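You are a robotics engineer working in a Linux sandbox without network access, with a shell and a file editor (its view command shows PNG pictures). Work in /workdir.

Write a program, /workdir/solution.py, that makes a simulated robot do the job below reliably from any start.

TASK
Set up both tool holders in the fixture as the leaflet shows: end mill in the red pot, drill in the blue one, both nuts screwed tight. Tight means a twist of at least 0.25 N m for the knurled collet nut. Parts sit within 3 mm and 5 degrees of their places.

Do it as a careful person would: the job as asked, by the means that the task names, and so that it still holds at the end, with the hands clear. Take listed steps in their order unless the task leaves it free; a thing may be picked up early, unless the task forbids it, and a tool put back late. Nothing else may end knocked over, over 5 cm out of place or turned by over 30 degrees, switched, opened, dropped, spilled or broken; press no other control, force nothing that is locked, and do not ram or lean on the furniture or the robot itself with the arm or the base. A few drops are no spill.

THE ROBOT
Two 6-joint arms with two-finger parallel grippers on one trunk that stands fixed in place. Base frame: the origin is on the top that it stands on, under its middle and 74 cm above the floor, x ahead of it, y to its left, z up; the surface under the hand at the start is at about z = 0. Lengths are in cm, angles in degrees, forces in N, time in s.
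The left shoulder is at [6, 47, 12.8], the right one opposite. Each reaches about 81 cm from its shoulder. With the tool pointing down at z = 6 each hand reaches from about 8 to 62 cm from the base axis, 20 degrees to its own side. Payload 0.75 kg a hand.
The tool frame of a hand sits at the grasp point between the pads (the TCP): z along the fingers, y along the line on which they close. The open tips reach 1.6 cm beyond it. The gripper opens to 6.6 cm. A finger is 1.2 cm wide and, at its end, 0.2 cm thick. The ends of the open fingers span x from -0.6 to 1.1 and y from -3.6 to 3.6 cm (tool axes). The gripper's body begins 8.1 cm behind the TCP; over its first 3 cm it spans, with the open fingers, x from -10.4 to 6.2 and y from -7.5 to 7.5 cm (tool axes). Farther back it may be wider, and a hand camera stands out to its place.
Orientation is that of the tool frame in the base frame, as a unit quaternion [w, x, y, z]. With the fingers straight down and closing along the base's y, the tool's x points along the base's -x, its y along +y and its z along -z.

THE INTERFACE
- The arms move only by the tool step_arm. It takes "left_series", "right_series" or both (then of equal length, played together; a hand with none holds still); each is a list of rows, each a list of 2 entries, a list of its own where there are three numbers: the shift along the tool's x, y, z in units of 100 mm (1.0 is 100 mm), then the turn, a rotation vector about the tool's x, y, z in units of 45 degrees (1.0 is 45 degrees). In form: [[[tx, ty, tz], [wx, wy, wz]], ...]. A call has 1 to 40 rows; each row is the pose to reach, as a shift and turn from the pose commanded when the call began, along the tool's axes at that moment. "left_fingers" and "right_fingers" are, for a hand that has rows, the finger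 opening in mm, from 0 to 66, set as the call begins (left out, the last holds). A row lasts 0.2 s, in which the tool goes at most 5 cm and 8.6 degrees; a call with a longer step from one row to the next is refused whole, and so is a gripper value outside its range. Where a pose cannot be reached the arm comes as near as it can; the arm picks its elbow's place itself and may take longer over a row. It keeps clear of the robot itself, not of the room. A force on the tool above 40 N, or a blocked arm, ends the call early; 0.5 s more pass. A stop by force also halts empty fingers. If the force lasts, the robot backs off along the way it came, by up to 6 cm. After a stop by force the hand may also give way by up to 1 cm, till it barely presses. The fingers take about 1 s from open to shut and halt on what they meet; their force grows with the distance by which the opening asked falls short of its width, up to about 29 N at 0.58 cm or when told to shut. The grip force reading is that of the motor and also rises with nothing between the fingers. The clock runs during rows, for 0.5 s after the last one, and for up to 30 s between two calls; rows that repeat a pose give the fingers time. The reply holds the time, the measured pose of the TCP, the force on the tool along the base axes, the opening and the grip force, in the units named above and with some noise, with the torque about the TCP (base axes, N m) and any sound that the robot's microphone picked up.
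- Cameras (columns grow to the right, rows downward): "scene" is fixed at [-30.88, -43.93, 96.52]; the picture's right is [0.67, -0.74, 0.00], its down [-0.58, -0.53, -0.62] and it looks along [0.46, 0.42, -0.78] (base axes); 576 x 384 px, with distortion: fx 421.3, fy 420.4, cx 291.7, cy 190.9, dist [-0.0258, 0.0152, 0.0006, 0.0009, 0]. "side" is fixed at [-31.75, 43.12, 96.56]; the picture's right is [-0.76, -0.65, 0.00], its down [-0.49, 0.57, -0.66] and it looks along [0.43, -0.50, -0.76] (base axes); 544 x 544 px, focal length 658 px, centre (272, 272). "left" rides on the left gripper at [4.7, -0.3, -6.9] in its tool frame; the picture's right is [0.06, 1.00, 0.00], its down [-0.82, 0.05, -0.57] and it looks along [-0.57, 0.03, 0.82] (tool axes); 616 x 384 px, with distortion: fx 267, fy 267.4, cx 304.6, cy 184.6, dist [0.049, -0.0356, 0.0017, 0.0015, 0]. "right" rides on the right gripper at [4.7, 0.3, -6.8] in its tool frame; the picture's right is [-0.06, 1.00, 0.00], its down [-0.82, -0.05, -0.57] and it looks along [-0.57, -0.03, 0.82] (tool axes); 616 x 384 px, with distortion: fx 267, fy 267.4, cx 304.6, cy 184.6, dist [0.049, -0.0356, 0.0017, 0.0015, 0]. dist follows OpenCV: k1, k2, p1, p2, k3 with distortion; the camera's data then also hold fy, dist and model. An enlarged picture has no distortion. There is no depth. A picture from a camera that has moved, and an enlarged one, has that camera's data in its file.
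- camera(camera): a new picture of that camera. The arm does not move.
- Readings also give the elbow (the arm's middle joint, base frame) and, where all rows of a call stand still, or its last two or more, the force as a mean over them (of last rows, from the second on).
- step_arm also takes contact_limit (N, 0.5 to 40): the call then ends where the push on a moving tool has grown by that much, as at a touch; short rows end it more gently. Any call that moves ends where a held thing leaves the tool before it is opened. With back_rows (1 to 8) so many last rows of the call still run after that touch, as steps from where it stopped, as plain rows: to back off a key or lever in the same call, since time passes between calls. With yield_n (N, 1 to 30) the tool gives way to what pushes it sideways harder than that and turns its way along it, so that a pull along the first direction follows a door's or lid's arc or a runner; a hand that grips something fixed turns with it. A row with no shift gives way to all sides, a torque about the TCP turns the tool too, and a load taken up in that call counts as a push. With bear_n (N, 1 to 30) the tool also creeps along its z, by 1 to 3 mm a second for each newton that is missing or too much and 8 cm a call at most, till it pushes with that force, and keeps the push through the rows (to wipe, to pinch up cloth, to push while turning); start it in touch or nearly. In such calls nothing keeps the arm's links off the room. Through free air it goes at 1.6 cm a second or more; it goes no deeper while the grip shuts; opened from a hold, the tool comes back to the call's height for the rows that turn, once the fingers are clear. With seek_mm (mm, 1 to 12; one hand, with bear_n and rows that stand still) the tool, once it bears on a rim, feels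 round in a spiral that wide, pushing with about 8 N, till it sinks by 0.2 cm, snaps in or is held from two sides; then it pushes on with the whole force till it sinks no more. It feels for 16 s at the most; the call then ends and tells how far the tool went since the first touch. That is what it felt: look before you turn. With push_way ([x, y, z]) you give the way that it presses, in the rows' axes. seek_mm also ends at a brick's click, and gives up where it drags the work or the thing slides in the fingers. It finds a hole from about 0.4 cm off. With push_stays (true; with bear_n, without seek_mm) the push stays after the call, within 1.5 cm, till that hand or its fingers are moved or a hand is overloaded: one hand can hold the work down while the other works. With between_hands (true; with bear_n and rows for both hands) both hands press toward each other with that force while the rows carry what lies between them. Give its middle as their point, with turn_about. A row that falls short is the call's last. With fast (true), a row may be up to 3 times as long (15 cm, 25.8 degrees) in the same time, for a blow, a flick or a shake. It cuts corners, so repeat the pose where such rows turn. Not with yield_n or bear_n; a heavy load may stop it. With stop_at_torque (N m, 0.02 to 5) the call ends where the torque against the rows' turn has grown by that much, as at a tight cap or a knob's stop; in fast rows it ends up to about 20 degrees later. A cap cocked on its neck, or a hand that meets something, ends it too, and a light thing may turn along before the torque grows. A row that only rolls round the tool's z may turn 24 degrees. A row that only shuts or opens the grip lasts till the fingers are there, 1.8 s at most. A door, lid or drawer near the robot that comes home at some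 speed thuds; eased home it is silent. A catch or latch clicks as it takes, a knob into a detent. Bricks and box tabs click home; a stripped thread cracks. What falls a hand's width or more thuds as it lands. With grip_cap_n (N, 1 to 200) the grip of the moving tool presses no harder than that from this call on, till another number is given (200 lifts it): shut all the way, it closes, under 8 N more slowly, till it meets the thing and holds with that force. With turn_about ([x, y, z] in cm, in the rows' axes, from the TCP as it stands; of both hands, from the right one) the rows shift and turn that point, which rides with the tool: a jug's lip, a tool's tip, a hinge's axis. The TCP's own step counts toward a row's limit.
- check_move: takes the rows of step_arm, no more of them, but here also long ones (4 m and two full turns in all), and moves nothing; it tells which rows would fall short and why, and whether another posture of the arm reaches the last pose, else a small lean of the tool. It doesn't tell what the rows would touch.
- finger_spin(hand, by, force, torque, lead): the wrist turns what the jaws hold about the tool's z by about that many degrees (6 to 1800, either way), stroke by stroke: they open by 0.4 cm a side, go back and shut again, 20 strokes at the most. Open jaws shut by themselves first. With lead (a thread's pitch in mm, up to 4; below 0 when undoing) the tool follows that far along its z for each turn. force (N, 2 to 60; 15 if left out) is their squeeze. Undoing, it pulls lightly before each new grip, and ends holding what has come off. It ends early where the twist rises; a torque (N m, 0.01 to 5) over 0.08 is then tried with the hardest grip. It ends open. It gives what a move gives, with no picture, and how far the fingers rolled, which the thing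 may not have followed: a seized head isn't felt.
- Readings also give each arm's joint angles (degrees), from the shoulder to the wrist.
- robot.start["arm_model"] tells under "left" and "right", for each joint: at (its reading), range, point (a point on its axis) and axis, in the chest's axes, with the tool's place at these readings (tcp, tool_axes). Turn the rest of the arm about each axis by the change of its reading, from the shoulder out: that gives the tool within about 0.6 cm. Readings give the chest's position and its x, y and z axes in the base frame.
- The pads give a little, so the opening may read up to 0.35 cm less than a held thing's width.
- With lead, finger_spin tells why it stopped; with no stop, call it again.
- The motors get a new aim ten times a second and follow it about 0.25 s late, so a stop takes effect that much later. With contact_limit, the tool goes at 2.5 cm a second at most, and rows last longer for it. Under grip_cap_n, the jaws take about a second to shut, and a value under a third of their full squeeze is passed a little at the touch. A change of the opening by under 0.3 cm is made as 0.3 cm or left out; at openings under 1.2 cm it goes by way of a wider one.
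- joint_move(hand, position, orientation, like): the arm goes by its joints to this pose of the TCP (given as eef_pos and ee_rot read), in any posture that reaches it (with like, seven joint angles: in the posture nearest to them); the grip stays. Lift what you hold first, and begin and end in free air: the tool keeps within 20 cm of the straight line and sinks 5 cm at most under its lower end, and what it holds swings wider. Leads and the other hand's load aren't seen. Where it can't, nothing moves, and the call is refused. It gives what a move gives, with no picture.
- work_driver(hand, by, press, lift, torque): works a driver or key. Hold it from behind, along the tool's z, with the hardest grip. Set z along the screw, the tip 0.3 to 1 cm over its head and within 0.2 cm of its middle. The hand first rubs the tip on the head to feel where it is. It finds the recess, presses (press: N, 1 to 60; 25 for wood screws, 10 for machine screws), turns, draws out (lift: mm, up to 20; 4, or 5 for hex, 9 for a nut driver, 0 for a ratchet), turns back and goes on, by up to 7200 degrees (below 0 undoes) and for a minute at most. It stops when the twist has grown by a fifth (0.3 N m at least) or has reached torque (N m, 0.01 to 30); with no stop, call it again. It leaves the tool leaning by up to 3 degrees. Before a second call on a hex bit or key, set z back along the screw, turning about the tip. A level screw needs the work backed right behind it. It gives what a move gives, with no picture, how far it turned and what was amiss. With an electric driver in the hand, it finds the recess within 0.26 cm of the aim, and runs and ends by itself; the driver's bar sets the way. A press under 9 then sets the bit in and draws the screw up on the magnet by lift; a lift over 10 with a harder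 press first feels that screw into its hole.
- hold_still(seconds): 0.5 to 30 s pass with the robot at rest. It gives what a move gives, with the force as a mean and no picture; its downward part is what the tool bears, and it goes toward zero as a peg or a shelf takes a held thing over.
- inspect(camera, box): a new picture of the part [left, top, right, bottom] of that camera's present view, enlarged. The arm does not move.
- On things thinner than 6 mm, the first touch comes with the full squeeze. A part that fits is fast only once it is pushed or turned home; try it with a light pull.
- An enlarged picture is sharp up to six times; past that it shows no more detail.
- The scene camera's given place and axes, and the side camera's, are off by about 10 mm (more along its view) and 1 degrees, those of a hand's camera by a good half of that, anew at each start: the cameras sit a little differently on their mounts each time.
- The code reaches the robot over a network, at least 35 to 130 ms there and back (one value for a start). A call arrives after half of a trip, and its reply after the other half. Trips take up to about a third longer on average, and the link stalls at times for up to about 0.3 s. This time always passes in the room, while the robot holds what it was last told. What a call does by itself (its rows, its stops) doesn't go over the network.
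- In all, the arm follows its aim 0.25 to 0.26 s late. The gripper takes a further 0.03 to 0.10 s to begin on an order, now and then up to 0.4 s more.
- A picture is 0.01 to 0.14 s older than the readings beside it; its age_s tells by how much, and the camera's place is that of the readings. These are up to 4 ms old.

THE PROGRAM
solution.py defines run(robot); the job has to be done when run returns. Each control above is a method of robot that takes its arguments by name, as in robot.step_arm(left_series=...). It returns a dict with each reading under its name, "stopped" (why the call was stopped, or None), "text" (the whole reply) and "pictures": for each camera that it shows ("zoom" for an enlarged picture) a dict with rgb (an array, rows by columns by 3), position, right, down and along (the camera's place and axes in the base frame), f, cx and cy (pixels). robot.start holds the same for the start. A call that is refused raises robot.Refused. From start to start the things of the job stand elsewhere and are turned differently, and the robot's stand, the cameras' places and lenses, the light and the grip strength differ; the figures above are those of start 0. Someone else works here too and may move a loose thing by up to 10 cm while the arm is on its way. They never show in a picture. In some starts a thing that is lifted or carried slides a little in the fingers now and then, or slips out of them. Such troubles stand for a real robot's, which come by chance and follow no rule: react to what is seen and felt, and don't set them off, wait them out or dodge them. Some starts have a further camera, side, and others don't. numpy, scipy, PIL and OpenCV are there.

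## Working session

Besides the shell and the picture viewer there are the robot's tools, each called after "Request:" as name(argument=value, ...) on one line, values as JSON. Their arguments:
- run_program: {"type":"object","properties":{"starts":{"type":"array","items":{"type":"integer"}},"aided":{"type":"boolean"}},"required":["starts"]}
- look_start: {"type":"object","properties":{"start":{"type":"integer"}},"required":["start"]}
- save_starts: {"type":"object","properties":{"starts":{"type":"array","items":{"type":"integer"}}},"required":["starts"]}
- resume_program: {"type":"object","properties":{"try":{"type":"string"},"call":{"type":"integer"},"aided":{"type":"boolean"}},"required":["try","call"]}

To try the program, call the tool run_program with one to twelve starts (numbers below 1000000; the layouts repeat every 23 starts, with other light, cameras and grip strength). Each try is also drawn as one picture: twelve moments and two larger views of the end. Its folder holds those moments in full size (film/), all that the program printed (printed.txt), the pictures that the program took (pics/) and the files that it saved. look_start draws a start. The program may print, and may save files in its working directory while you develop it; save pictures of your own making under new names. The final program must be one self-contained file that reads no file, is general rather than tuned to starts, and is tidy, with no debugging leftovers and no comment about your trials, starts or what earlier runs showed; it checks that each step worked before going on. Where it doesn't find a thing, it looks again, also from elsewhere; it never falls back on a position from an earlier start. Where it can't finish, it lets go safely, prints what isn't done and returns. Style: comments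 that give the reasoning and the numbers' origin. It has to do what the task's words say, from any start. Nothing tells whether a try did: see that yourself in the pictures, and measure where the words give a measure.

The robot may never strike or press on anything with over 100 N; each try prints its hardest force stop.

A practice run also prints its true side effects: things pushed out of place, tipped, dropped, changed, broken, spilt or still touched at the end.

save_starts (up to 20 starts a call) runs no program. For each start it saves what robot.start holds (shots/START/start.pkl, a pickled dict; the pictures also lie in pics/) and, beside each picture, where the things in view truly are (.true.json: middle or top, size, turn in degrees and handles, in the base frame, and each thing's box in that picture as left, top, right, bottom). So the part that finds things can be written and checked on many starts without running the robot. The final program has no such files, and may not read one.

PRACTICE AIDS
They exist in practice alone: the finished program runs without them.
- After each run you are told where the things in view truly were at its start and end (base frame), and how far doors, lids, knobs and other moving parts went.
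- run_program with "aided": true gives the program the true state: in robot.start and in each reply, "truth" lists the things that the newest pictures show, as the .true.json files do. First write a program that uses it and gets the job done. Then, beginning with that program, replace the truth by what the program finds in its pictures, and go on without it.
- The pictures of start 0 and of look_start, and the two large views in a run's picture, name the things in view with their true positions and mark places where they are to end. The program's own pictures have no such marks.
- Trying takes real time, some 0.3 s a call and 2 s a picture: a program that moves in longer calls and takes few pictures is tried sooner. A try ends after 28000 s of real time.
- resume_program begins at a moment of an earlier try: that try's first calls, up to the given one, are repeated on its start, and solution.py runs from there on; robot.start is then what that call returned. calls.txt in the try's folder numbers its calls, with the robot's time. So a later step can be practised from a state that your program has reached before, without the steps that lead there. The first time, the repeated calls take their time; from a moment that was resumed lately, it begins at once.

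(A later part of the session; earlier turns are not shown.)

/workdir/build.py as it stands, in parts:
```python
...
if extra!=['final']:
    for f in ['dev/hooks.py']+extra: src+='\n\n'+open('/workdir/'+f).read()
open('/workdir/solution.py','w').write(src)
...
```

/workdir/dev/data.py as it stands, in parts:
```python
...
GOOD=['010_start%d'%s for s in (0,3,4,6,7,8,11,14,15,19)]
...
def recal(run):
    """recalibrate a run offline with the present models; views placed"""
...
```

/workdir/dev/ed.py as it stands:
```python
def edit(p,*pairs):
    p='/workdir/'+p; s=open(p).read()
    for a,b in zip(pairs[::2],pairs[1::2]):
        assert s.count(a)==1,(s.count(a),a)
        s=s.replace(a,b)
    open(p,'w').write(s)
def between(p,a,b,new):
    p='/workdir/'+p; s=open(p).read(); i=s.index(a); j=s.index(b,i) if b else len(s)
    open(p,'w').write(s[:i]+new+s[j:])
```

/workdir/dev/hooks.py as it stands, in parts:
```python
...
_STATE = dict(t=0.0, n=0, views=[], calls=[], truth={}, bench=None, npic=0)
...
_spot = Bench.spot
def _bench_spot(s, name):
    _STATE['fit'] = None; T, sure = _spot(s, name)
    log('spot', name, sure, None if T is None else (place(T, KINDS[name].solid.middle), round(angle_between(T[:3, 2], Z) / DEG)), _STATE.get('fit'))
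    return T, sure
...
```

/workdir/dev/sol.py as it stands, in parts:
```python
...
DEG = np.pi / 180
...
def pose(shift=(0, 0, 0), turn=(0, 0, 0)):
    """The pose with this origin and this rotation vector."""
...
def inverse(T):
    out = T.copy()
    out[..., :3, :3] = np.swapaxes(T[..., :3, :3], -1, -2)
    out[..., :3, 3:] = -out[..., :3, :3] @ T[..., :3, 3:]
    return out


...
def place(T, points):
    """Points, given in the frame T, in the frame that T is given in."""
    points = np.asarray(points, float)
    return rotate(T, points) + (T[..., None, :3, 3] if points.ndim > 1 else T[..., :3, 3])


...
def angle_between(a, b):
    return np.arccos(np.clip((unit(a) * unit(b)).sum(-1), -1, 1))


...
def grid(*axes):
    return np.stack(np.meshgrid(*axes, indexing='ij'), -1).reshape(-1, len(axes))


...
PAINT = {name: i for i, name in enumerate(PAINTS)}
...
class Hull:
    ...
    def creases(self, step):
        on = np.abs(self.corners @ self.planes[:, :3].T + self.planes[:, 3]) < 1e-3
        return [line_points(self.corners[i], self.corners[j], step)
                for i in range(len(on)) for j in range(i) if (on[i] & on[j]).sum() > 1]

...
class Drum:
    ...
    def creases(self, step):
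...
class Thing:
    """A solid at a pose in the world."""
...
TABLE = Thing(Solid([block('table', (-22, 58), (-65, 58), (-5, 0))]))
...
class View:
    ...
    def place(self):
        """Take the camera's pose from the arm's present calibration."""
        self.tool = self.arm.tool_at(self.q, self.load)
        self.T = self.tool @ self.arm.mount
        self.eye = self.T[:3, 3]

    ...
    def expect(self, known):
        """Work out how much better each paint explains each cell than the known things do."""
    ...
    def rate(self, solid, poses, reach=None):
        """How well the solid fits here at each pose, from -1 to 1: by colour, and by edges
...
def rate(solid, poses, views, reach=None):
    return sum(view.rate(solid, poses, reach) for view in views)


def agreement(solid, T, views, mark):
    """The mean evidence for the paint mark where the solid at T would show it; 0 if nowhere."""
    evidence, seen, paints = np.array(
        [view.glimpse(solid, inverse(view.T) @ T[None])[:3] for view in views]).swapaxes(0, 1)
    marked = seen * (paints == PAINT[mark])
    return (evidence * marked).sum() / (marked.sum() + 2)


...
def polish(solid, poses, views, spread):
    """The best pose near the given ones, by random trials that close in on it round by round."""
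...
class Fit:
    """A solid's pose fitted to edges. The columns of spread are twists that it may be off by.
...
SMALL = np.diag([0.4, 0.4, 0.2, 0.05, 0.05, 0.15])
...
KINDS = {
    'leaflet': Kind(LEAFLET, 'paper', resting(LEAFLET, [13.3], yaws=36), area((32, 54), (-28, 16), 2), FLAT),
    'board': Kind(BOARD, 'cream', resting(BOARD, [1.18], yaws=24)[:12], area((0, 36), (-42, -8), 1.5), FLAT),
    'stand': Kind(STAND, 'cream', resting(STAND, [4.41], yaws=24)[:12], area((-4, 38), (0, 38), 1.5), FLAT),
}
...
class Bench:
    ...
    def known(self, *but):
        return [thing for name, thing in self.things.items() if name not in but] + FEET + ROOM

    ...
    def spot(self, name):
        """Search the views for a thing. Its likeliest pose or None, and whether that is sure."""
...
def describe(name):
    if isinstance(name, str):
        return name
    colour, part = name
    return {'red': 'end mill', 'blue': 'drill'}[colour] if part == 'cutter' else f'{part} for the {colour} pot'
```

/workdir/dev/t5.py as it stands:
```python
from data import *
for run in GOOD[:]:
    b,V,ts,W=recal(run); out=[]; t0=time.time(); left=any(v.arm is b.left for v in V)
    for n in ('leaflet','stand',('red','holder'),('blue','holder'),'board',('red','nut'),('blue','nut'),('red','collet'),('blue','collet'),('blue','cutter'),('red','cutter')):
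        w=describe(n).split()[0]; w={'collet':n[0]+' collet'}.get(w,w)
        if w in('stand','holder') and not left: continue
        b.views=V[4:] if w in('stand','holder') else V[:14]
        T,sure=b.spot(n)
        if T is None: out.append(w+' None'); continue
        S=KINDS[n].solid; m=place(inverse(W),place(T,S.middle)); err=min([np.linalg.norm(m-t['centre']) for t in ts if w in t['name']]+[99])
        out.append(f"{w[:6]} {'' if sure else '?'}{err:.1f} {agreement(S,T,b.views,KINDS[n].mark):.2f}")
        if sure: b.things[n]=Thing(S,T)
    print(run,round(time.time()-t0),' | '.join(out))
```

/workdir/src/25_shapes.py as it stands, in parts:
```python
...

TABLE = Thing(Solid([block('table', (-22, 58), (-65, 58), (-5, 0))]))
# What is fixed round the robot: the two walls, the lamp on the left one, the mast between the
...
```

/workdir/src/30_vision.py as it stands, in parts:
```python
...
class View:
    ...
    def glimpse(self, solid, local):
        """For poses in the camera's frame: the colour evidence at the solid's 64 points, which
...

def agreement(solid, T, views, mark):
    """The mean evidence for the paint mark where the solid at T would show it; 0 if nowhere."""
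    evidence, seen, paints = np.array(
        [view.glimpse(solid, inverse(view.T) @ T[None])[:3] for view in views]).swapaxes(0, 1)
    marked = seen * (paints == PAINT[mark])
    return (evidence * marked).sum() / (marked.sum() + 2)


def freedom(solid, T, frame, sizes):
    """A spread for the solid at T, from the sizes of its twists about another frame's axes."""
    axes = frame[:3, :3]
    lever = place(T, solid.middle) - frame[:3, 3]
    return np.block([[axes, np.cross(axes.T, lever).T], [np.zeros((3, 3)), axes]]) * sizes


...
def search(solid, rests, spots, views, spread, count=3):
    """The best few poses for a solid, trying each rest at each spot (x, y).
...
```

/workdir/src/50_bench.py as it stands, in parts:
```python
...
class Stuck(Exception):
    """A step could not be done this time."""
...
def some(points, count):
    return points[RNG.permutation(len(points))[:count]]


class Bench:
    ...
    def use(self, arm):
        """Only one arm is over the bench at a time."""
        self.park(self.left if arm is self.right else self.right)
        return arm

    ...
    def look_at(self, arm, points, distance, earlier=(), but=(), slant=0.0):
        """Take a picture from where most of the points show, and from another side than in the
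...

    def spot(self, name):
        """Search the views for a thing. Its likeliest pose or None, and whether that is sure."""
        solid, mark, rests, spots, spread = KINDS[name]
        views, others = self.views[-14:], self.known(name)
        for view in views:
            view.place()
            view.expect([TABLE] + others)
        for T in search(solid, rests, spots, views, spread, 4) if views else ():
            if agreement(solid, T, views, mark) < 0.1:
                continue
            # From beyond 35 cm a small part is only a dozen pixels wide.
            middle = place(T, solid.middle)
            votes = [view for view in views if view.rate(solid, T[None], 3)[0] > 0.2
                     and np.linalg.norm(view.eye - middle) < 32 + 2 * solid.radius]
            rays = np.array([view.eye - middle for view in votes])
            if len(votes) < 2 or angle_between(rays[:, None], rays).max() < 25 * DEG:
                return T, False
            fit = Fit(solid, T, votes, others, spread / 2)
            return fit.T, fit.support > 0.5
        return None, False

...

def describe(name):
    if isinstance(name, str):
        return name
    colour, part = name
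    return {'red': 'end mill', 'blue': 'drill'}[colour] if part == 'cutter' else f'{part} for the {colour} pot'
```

View /workdir/v/a.png

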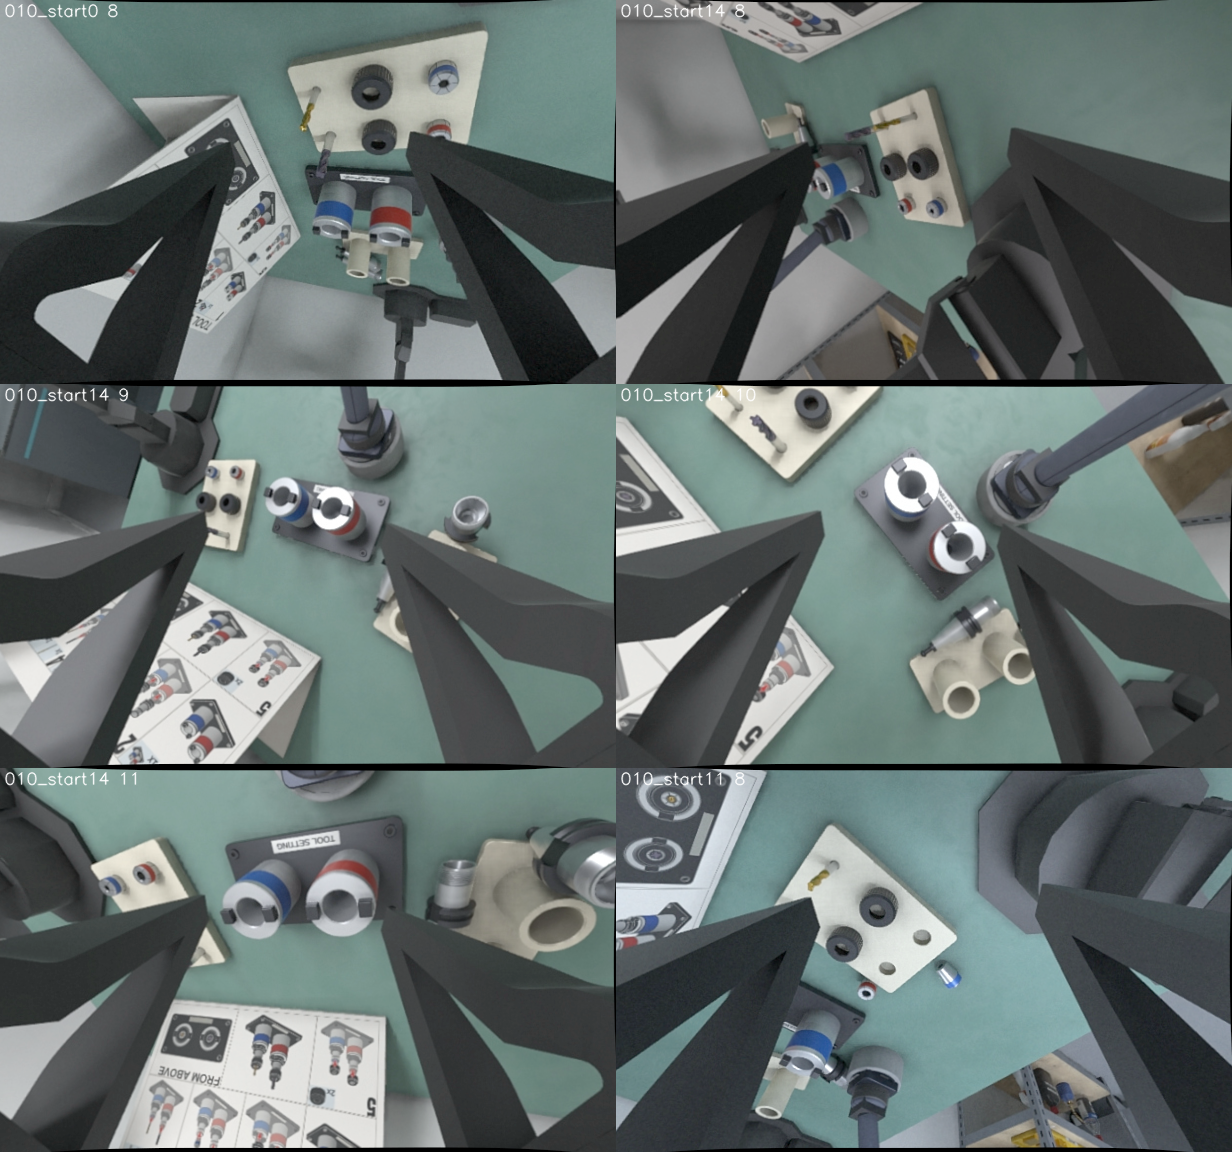

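```bash
cd /workdir; cat > dev/t7.py <<'E'
from data import *
# statistics of candidates at the board's places
SE={'collet':(6.2,0.8),'cutter':(6.8,0.8),'nut':(0.4,2.08)}
for run in GOOD[:]:
    b,V,ts,W=recal(run); t0=time.time()
    b.views=[v for v in V if v.arm is b.right]
    for n in('leaflet','board'):
        T,sure=b.spot(n); b.things[n]=Thing(KINDS[n].solid,T)
    print(run)
    for n in (('red','nut'),('blue','nut'),('red','collet'),('blue','collet'),('blue','cutter'),('red','cutter')):
        w=describe(n).split()[0]; w={'collet':n[0]+' collet'}.get(w,w)
        S,mark=KINDS[n][:2]; y,z=SE[n[1]]; out=[]
        for v in b.views: v.expect([TABLE]+b.known(n))
        best=None
        for p in grid((-3.5,3.5),(-y,y) if y>1 else (0,),(z,)):
            T,sc=polish(S,(b.things['board'].T@pose(p))[None],b.views,SMALL*.6)
            m=place(inverse(W),place(T,S.middle)); err=min([np.linalg.norm(m-t['centre']) for t in ts if w in t['name']]+[99])
            votes=[v for v in b.views if v.rate(S,T[None],3)[0]>0.2 and np.linalg.norm(v.eye-place(T,S.middle))<32+2*S.radius]
            sup=Fit(S,T,votes,b.known(n),SMALL/2).support if votes else 0
            out.append(f"{'T' if err<1 else 'f'} s{sc:.1f} a{agreement(S,T,b.views,mark):+.2f} v{len(votes)} e{sup:.2f}")
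            if err<1 and (best is None or sc>best[0]): best=(sc,T)
        if best: b.things[n]=Thing(S,best[1])
        print('  ',w[:6].ljust(6),' | '.join(sorted(out)))
E
python3 dev/t7.py
```

```text
010_start0
   nut    T s5.0 a+0.63 v6 e0.74 | T s5.2 a+0.72 v5 e0.79
   nut    T s2.4 a-0.09 v5 e0.83 | T s5.1 a+0.67 v6 e0.75
   red co T s2.7 a+0.37 v3 e0.56 | f s-1.6 a-0.94 v0 e0.00 | f s-2.5 a-0.96 v0 e0.00 | f s2.0 a-0.51 v2 e0.50
   blue c T s2.8 a+0.12 v2 e0.58 | f s-1.7 a-0.96 v0 e0.00 | f s-2.6 a-0.96 v0 e0.00 | f s1.3 a-0.88 v2 e0.66
   drill  T s3.0 a+0.84 v6 e0.76 | f s-0.6 a-0.96 v0 e0.00 | f s-0.9 a-0.98 v0 e0.00 | f s0.4 a-0.65 v0 e0.00
   end    T s2.7 a+0.50 v6 e0.79 | f s-0.5 a-0.76 v0 e0.00 | f s-0.8 a-0.87 v0 e0.00 | f s-0.8 a-0.95 v0 e0.00
010_start3
   nut    T s4.1 a+0.57 v5 e0.80 | T s5.3 a+0.59 v7 e0.65
   nut    T s2.6 a-0.13 v6 e0.66 | T s4.2 a+0.60 v5 e0.80
   red co f s-1.4 a-0.95 v0 e0.00 | f s-1.9 a-0.97 v0 e0.00 | f s-2.0 a-0.97 v0 e0.00 | f s2.5 a-0.54 v5 e0.51
   blue c T s3.2 a+0.04 v4 e0.57 | f s-1.4 a-0.96 v0 e0.00 | f s-1.9 a-0.95 v0 e0.00 | f s-2.0 a-0.97 v0 e0.00
   drill  T s1.9 a+0.61 v4 e0.82 | f s-0.9 a-0.97 v0 e0.00 | f s-1.6 a-0.95 v1 e0.61 | f s0.4 a-0.58 v1 e0.98
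   end    T s2.8 a+0.58 v7 e0.67 | f s-0.4 a-0.95 v0 e0.00 | f s-0.9 a-0.83 v0 e0.00 | f s-1.6 a-0.96 v1 e0.47
010_start4
   nut    T s4.6 a+0.59 v5 e0.89 | T s5.4 a+0.65 v5 e0.83
   nut    T s2.8 a-0.09 v5 e0.83 | T s4.5 a+0.59 v5 e0.89
   red co T s3.0 a+0.58 v4 e0.60 | f s-1.3 a-0.93 v0 e0.00 | f s-2.0 a-0.95 v0 e0.00 | f s2.6 a-0.52 v3 e0.58
   blue c T s3.5 a-0.05 v3 e0.68 | f s-1.3 a-0.94 v0 e0.00 | f s-1.9 a-0.96 v0 e0.00 | f s1.4 a-0.85 v4 e0.68
   drill  T s2.5 a+0.78 v5 e0.80 | f s-0.8 a-0.97 v0 e0.00 | f s-0.8 a-0.97 v0 e0.00 | f s0.2 a-0.66 v0 e0.00
   end    T s2.3 a+0.61 v5 e0.84 | f s-0.6 a-0.81 v1 e1.00 | f s-0.7 a-0.95 v0 e0.00 | f s-0.8 a-0.84 v0 e0.00
010_start6
   nut    T s5.1 a+0.64 v3 e0.84 | T s6.5 a+0.67 v5 e0.78
   nut    T s2.9 a-0.11 v5 e0.77 | T s5.2 a+0.61 v3 e0.85
   red co T s3.6 a+0.86 v5 e0.69 | f s-2.3 a-0.98 v0 e0.00 | f s-2.9 a-0.98 v0 e0.00 | f s2.7 a-0.54 v5 e0.62
   blue c T s3.2 a+0.32 v5 e0.70 | f s-2.4 a-0.98 v0 e0.00 | f s-2.7 a-0.98 v0 e0.00 | f s1.4 a-0.91 v3 e0.71
   drill  T s3.1 a+0.66 v4 e0.77 | f s-0.2 a-0.82 v0 e0.00 | f s-1.0 a-0.96 v0 e0.00 | f s-1.0 a-0.98 v0 e0.00
   end    T s2.9 a+0.45 v4 e0.81 | f s-0.6 a-0.85 v0 e0.00 | f s-0.9 a-0.69 v0 e0.00 | f s-0.9 a-0.84 v0 e0.00
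010_start7
   nut    T s5.5 a+0.64 v4 e0.81 | T s6.2 a+0.61 v6 e0.82
   nut    T s3.1 a-0.12 v5 e0.81 | T s5.5 a+0.63 v4 e0.80
   red co T s4.1 a+0.66 v5 e0.69 | f s-2.1 a-0.84 v0 e0.00 | f s-2.2 a-0.97 v0 e0.00 | f s-2.6 a-0.98 v0 e0.00
   blue c f s-2.1 a-0.89 v0 e0.00 | f s-2.4 a-0.98 v0 e0.00 | f s-2.6 a-0.97 v0 e0.00 | f s1.7 a-0.92 v2 e0.79
   drill  T s2.8 a+0.81 v6 e0.81 | f s-0.0 a-0.68 v0 e0.00 | f s-1.3 a-0.95 v1 e0.95 | f s-2.3 a-0.99 v0 e0.00
   end    T s3.0 a+0.60 v6 e0.83 | f s-0.8 a-0.92 v0 e0.00 | f s-1.3 a-0.74 v1 e1.00 | f s-2.4 a-0.96 v0 e0.00
010_start8
   nut    T s4.4 a+0.54 v4 e0.70 | T s4.8 a+0.58 v4 e0.76
   nut    T s2.2 a-0.12 v4 e0.74 | T s4.4 a+0.55 v4 e0.70
   red co T s3.3 a+0.91 v5 e0.60 | f s-2.1 a-0.89 v0 e0.00 | f s-2.2 a-0.97 v0 e0.00 | f s-2.4 a-0.97 v0 e0.00
   blue c f s-1.9 a-0.97 v0 e0.00 | f s-2.2 a-0.95 v0 e0.00 | f s-2.3 a-0.98 v0 e0.00 | f s0.9 a-0.94 v2 e0.66
   drill  T s2.3 a+0.45 v4 e0.75 | f s-0.0 a-0.80 v0 e0.00 | f s-1.5 a-0.94 v0 e0.00 | f s-2.2 a-0.97 v0 e0.00
   end    T s2.6 a+0.45 v5 e0.74 | f s-0.8 a-0.77 v0 e0.00 | f s-1.0 a-0.72 v0 e0.00 | f s-2.1 a-0.95 v0 e0.00
010_start11
   nut    T s4.8 a+0.73 v5 e0.82 | T s5.3 a+0.74 v4 e0.79
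   nut    T s2.7 a-0.12 v4 e0.79 | T s4.8 a+0.75 v5 e0.82
   red co f s-1.2 a-0.96 v0 e0.00 | f s-1.3 a-0.94 v0 e0.00 | f s-1.3 a-0.95 v0 e0.00 | f s-2.1 a-0.97 v0 e0.00
   blue c f s-1.2 a-0.97 v0 e0.00 | f s-1.3 a-0.95 v0 e0.00 | f s-1.4 a-0.95 v0 e0.00 | f s-2.0 a-0.97 v0 e0.00
   drill  T s2.6 a+0.88 v5 e0.86 | f s-1.3 a-0.99 v1 e0.48 | f s-1.4 a-0.98 v1 e0.49 | f s0.1 a-0.72 v0 e0.00
   end    T s2.3 a+0.54 v4 e0.83 | f s-0.8 a-0.96 v0 e0.00 | f s-1.3 a-0.98 v1 e1.00 | f s-1.5 a-0.97 v1 e0.59
010_start14
   nut    T s4.3 a+0.65 v5 e0.82 | T s5.3 a+0.65 v5 e0.76
   nut    T s2.7 a-0.11 v4 e0.78 | T s4.3 a+0.62 v5 e0.82
   red co T s3.0 a+0.65 v3 e0.68 | f s-2.0 a-0.96 v0 e0.00 | f s-2.2 a-0.97 v0 e0.00 | f s2.5 a-0.56 v4 e0.59
   blue c T s3.0 a+0.42 v4 e0.62 | f s-2.1 a-0.97 v0 e0.00 | f s-2.2 a-0.95 v0 e0.00 | f s1.2 a-0.93 v2 e0.64
   drill  T s2.6 a+0.88 v5 e0.78 | f s-1.0 a-0.97 v0 e0.00 | f s-1.1 a-0.98 v1 e0.94 | f s0.0 a-0.64 v0 e0.00
   end    T s2.8 a+0.62 v5 e0.81 | f s-0.6 a-0.93 v1 e0.97 | f s-0.9 a-0.83 v0 e0.00 | f s-1.1 a-0.89 v0 e0.00
010_start15
   nut    T s3.9 a+0.56 v5 e0.75 | T s4.7 a+0.58 v6 e0.67
   nut    T s2.1 a-0.13 v5 e0.66 | T s3.9 a+0.55 v5 e0.75
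   red co T s3.2 a+0.57 v4 e0.57 | f s-1.8 a-0.96 v0 e0.00 | f s-2.2 a-0.96 v0 e0.00 | f s2.6 a-0.49 v5 e0.49
   blue c T s3.0 a-0.24 v4 e0.55 | f s-1.5 a-0.96 v0 e0.00 | f s-2.1 a-0.97 v0 e0.00 | f s1.4 a-0.92 v3 e0.64
   drill  T s2.2 a+0.88 v5 e0.77 | f s-1.0 a-0.95 v0 e0.00 | f s-1.1 a-0.97 v0 e0.00 | f s0.4 a-0.60 v0 e0.00
   end    T s1.9 a+0.55 v4 e0.78 | f s-0.5 a-0.93 v1 e0.71 | f s-1.0 a-0.79 v0 e0.00 | f s-1.1 a-0.90 v0 e0.00
010_start19
   nut    T s4.9 a+0.70 v4 e0.85 | T s6.3 a+0.73 v6 e0.77
   nut    T s3.3 a-0.09 v6 e0.77 | T s5.0 a+0.71 v4 e0.85
   red co T s3.1 a+0.64 v4 e0.65 | f s-1.8 a-0.97 v0 e0.00 | f s-2.3 a-0.97 v0 e0.00 | f s2.0 a-0.39 v4 e0.59
   blue c T s2.6 a+0.09 v4 e0.67 | f s-1.8 a-0.97 v0 e0.00 | f s-2.2 a-0.97 v0 e0.00 | f s1.6 a-0.95 v3 e0.65
   drill  T s2.5 a+0.84 v5 e0.88 | f s-0.1 a-0.63 v0 e0.00 | f s-0.4 a-0.98 v0 e0.00 | f s-0.6 a-0.98 v0 e0.00
   end    T s2.5 a+0.52 v6 e0.81 | f s-0.6 a-0.67 v0 e0.00 | f s-0.6 a-0.95 v0 e0.00 | f s-0.7 a-0.95 v0 e0.00
```

```bash
cd /workdir; python3 - <<'E'
import sys; sys.path.insert(0,'dev')
from ed import *
between('src/30_vision.py','def agreement(','def freedom(','''def agreement(solid, T, views, mark):
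    """The mean evidence for the paint mark where the solid at T would show it; 0 if nowhere.
    Near views count for far more, as small patches blur into their surroundings from afar."""
    evidence, seen, paints = np.array(
        [view.glimpse(solid, inverse(view.T) @ T[None])[:3] for view in views]).swapaxes(0, 1)
    distances = np.linalg.norm([view.eye - place(T, solid.middle) for view in views], axis=1)
    marked = seen * (paints == PAINT[mark]) * (30 / np.maximum(distances, 15)[:, None, None]) ** 4
    return (evidence * marked).sum() / (marked.sum() + 1)


''')
between('src/50_bench.py','    def spot(self','def describe(','''    def candidates(self, name, views, last):
        """Poses for a thing, the likeliest first: near its last one, at its places on the board,
        and only then anywhere on its side of the bench."""
        solid, _, rests, spots, spread = KINDS[name]
        guesses = [] if last is None else [last.T]
        if name[1] in BOARD_PLACES and 'board' in self.things:
            guesses += list(self.things['board'].T @ pose(BOARD_PLACES[name[1]]))
        polished = [polish(solid, T[None], views, spread * 0.6) for T in guesses]
        yield from (T for T, score in sorted(polished, key=lambda item: -item[1]) if score > 0)
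        yield from search(solid, rests, spots, views, spread, 4)

    def spot(self, name, last=None, doubted=()):
        """Search the views for a thing. Its likeliest pose or None, and whether that is sure."""
        solid, mark, _, _, spread = KINDS[name]
        views, others = self.views[-14:], self.known(name)
        for view in views:
            view.place()
            view.expect([TABLE] + others)
        for T in self.candidates(name, views, last) if views else ():
            # The right part agrees by 0.4 or more in a near view, a wrong one by -0.4 or less.
            middle, share = place(T, solid.middle), agreement(solid, T, views, mark)
            if share < -0.3 or sum(np.linalg.norm(middle - point) < 1.5 for point in doubted) > 2:
                continue
            # From beyond 35 cm a small part is only a dozen pixels wide.
            votes = [view for view in views if view.rate(solid, T[None], 3)[0] > 0.2
                     and np.linalg.norm(view.eye - middle) < 32 + 2 * solid.radius]
            rays = np.array([view.eye - middle for view in votes])
            if share < 0.2 or len(votes) < 2 or angle_between(rays[:, None], rays).max() < 25 * DEG:
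                return T, False
            fit = Fit(solid, T, votes, others, spread / 2)
            return fit.T, fit.support > 0.5
        return None, False

    def find(self, arm, name):
        """Look about till a thing is found: where it seems to be (three times at most for one
        place), round where it last was, and then all over its side of the bench."""
        kind, last, doubted = KINDS[name], self.things.pop(name, None), []
        for attempt in range(16):
            T, sure = self.spot(name, last, doubted)
            if sure:
                self.things[name] = Thing(kind.solid, T)
                return
            points, distance, slant = np.insert(kind.spots, 2, 2, axis=1), 32, 0
            if T is not None and attempt % 4 < 3:
                doubted.append(place(T, kind.solid.middle))
                points, distance, slant = place(T, kind.solid.creases[:, :3]), 18 + kind.solid.radius, 25 * DEG
            elif last is not None and attempt < 5:
                points = points[np.argsort(np.linalg.norm(points - last.middle, axis=1))[:len(points) // 6]]
            self.look_at(self.use(arm), some(points, 120), distance, self.views, slant=slant)
        raise Stuck(f'the {describe(name)} is not to be seen')


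''')
edit('src/25_shapes.py','''TABLE = Thing(''','''# Where the board holds each kind of part. Its two ends look alike, so both are listed.
BOARD_PLACES = {'collet': grid((-3.5, 3.5), (-6.2, 6.2), (0.8,)), 'nut': grid((-3.5, 3.5), (0,), (2.08,)),
                'cutter': grid((-3.5, 3.5), (-6.8, 6.8), (0.8,))}

TABLE = Thing(''')
edit('dev/hooks.py','''def _bench_spot(s, name):
    _STATE['fit'] = None; T, sure = _spot(s, name)''','''def _bench_spot(s, name, *a):
    _STATE['fit'] = None; T, sure = _spot(s, name, *a)''')
E
python3 build.py lib; python3 dev/t5.py
```

```text
010_start0 13 leafle 0.9 0.55 | board 0.4 0.67 | nut 0.5 0.65 | nut 0.3 0.58 | red co 0.7 0.51 | blue c ?0.5 0.08 | drill 0.4 0.77 | end 0.3 0.43
010_start3 31 leafle 1.0 0.66 | stand 0.3 0.79 | holder 0.2 0.53 | holder 0.1 0.70 | board 0.3 0.69 | nut 0.3 0.57 | nut 0.4 0.53 | red co ?0.5 0.63 | blue c ?0.4 0.15 | drill 0.4 0.67 | end 0.4 0.53
010_start4 27 leafle 0.8 0.46 | stand 0.1 0.82 | holder 0.2 0.58 | holder 0.2 0.47 | board 0.1 0.67 | nut 0.2 0.64 | nut 0.1 0.49 | red co 0.1 0.45 | blue c ?0.2 0.10 | drill 0.2 0.80 | end 0.3 0.45
010_start6 14 leafle 1.6 0.51 | board 0.3 0.69 | nut 0.2 0.66 | nut 0.4 0.60 | red co 0.2 0.74 | blue c 0.4 0.35 | drill 0.3 0.72 | end 0.4 0.43
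010_start7 31 leafle 0.8 0.54 | stand 0.2 0.93 | holder 0.3 0.76 | holder 0.2 0.56 | board 0.1 0.72 | nut 0.1 0.60 | nut 0.1 0.55 | red co 0.1 0.71 | blue c 0.3 0.56 | drill 0.1 0.85 | end 0.3 0.59
010_start8 13 leafle 1.0 0.66 | board 0.3 0.69 | nut 0.2 0.54 | nut 0.3 0.53 | red co 0.2 0.84 | blue c ?0.4 0.67 | drill 0.2 0.65 | end 0.3 0.48
010_start11 39 leafle 2.0 0.57 | stand 0.2 0.82 | holder 0.0 0.73 | holder 0.3 0.14 | board 0.1 0.70 | nut 0.1 0.63 | nut 0.1 0.69 | red co 0.1 0.66 | blue c 0.1 0.96 | drill 0.1 0.73 | end 0.3 0.46
010_start14 30 leafle 0.9 0.66 | stand 0.2 0.61 | holder 0.1 0.70 | holder 0.4 0.53 | board 0.1 0.66 | nut 0.1 0.60 | nut 0.1 0.62 | red co 0.2 0.73 | blue c 0.1 0.23 | drill 0.2 0.82 | end 0.3 0.47
010_start15 12 leafle 1.0 0.55 | board 0.2 0.69 | nut 0.2 0.53 | nut 0.3 0.53 | red co 0.2 0.66 | blue c ?0.3 -0.15 | drill 0.2 0.74 | end 0.4 0.42
010_start19 28 leafle 0.9 0.57 | stand 0.2 0.96 | holder 0.2 0.59 | holder 0.3 0.69 | board 0.0 0.64 | nut 0.1 0.65 | nut 0.0 0.65 | red co 0.0 0.60 | blue c ?0.1 0.20 | drill 0.1 0.85 | end 0.2 0.42
```

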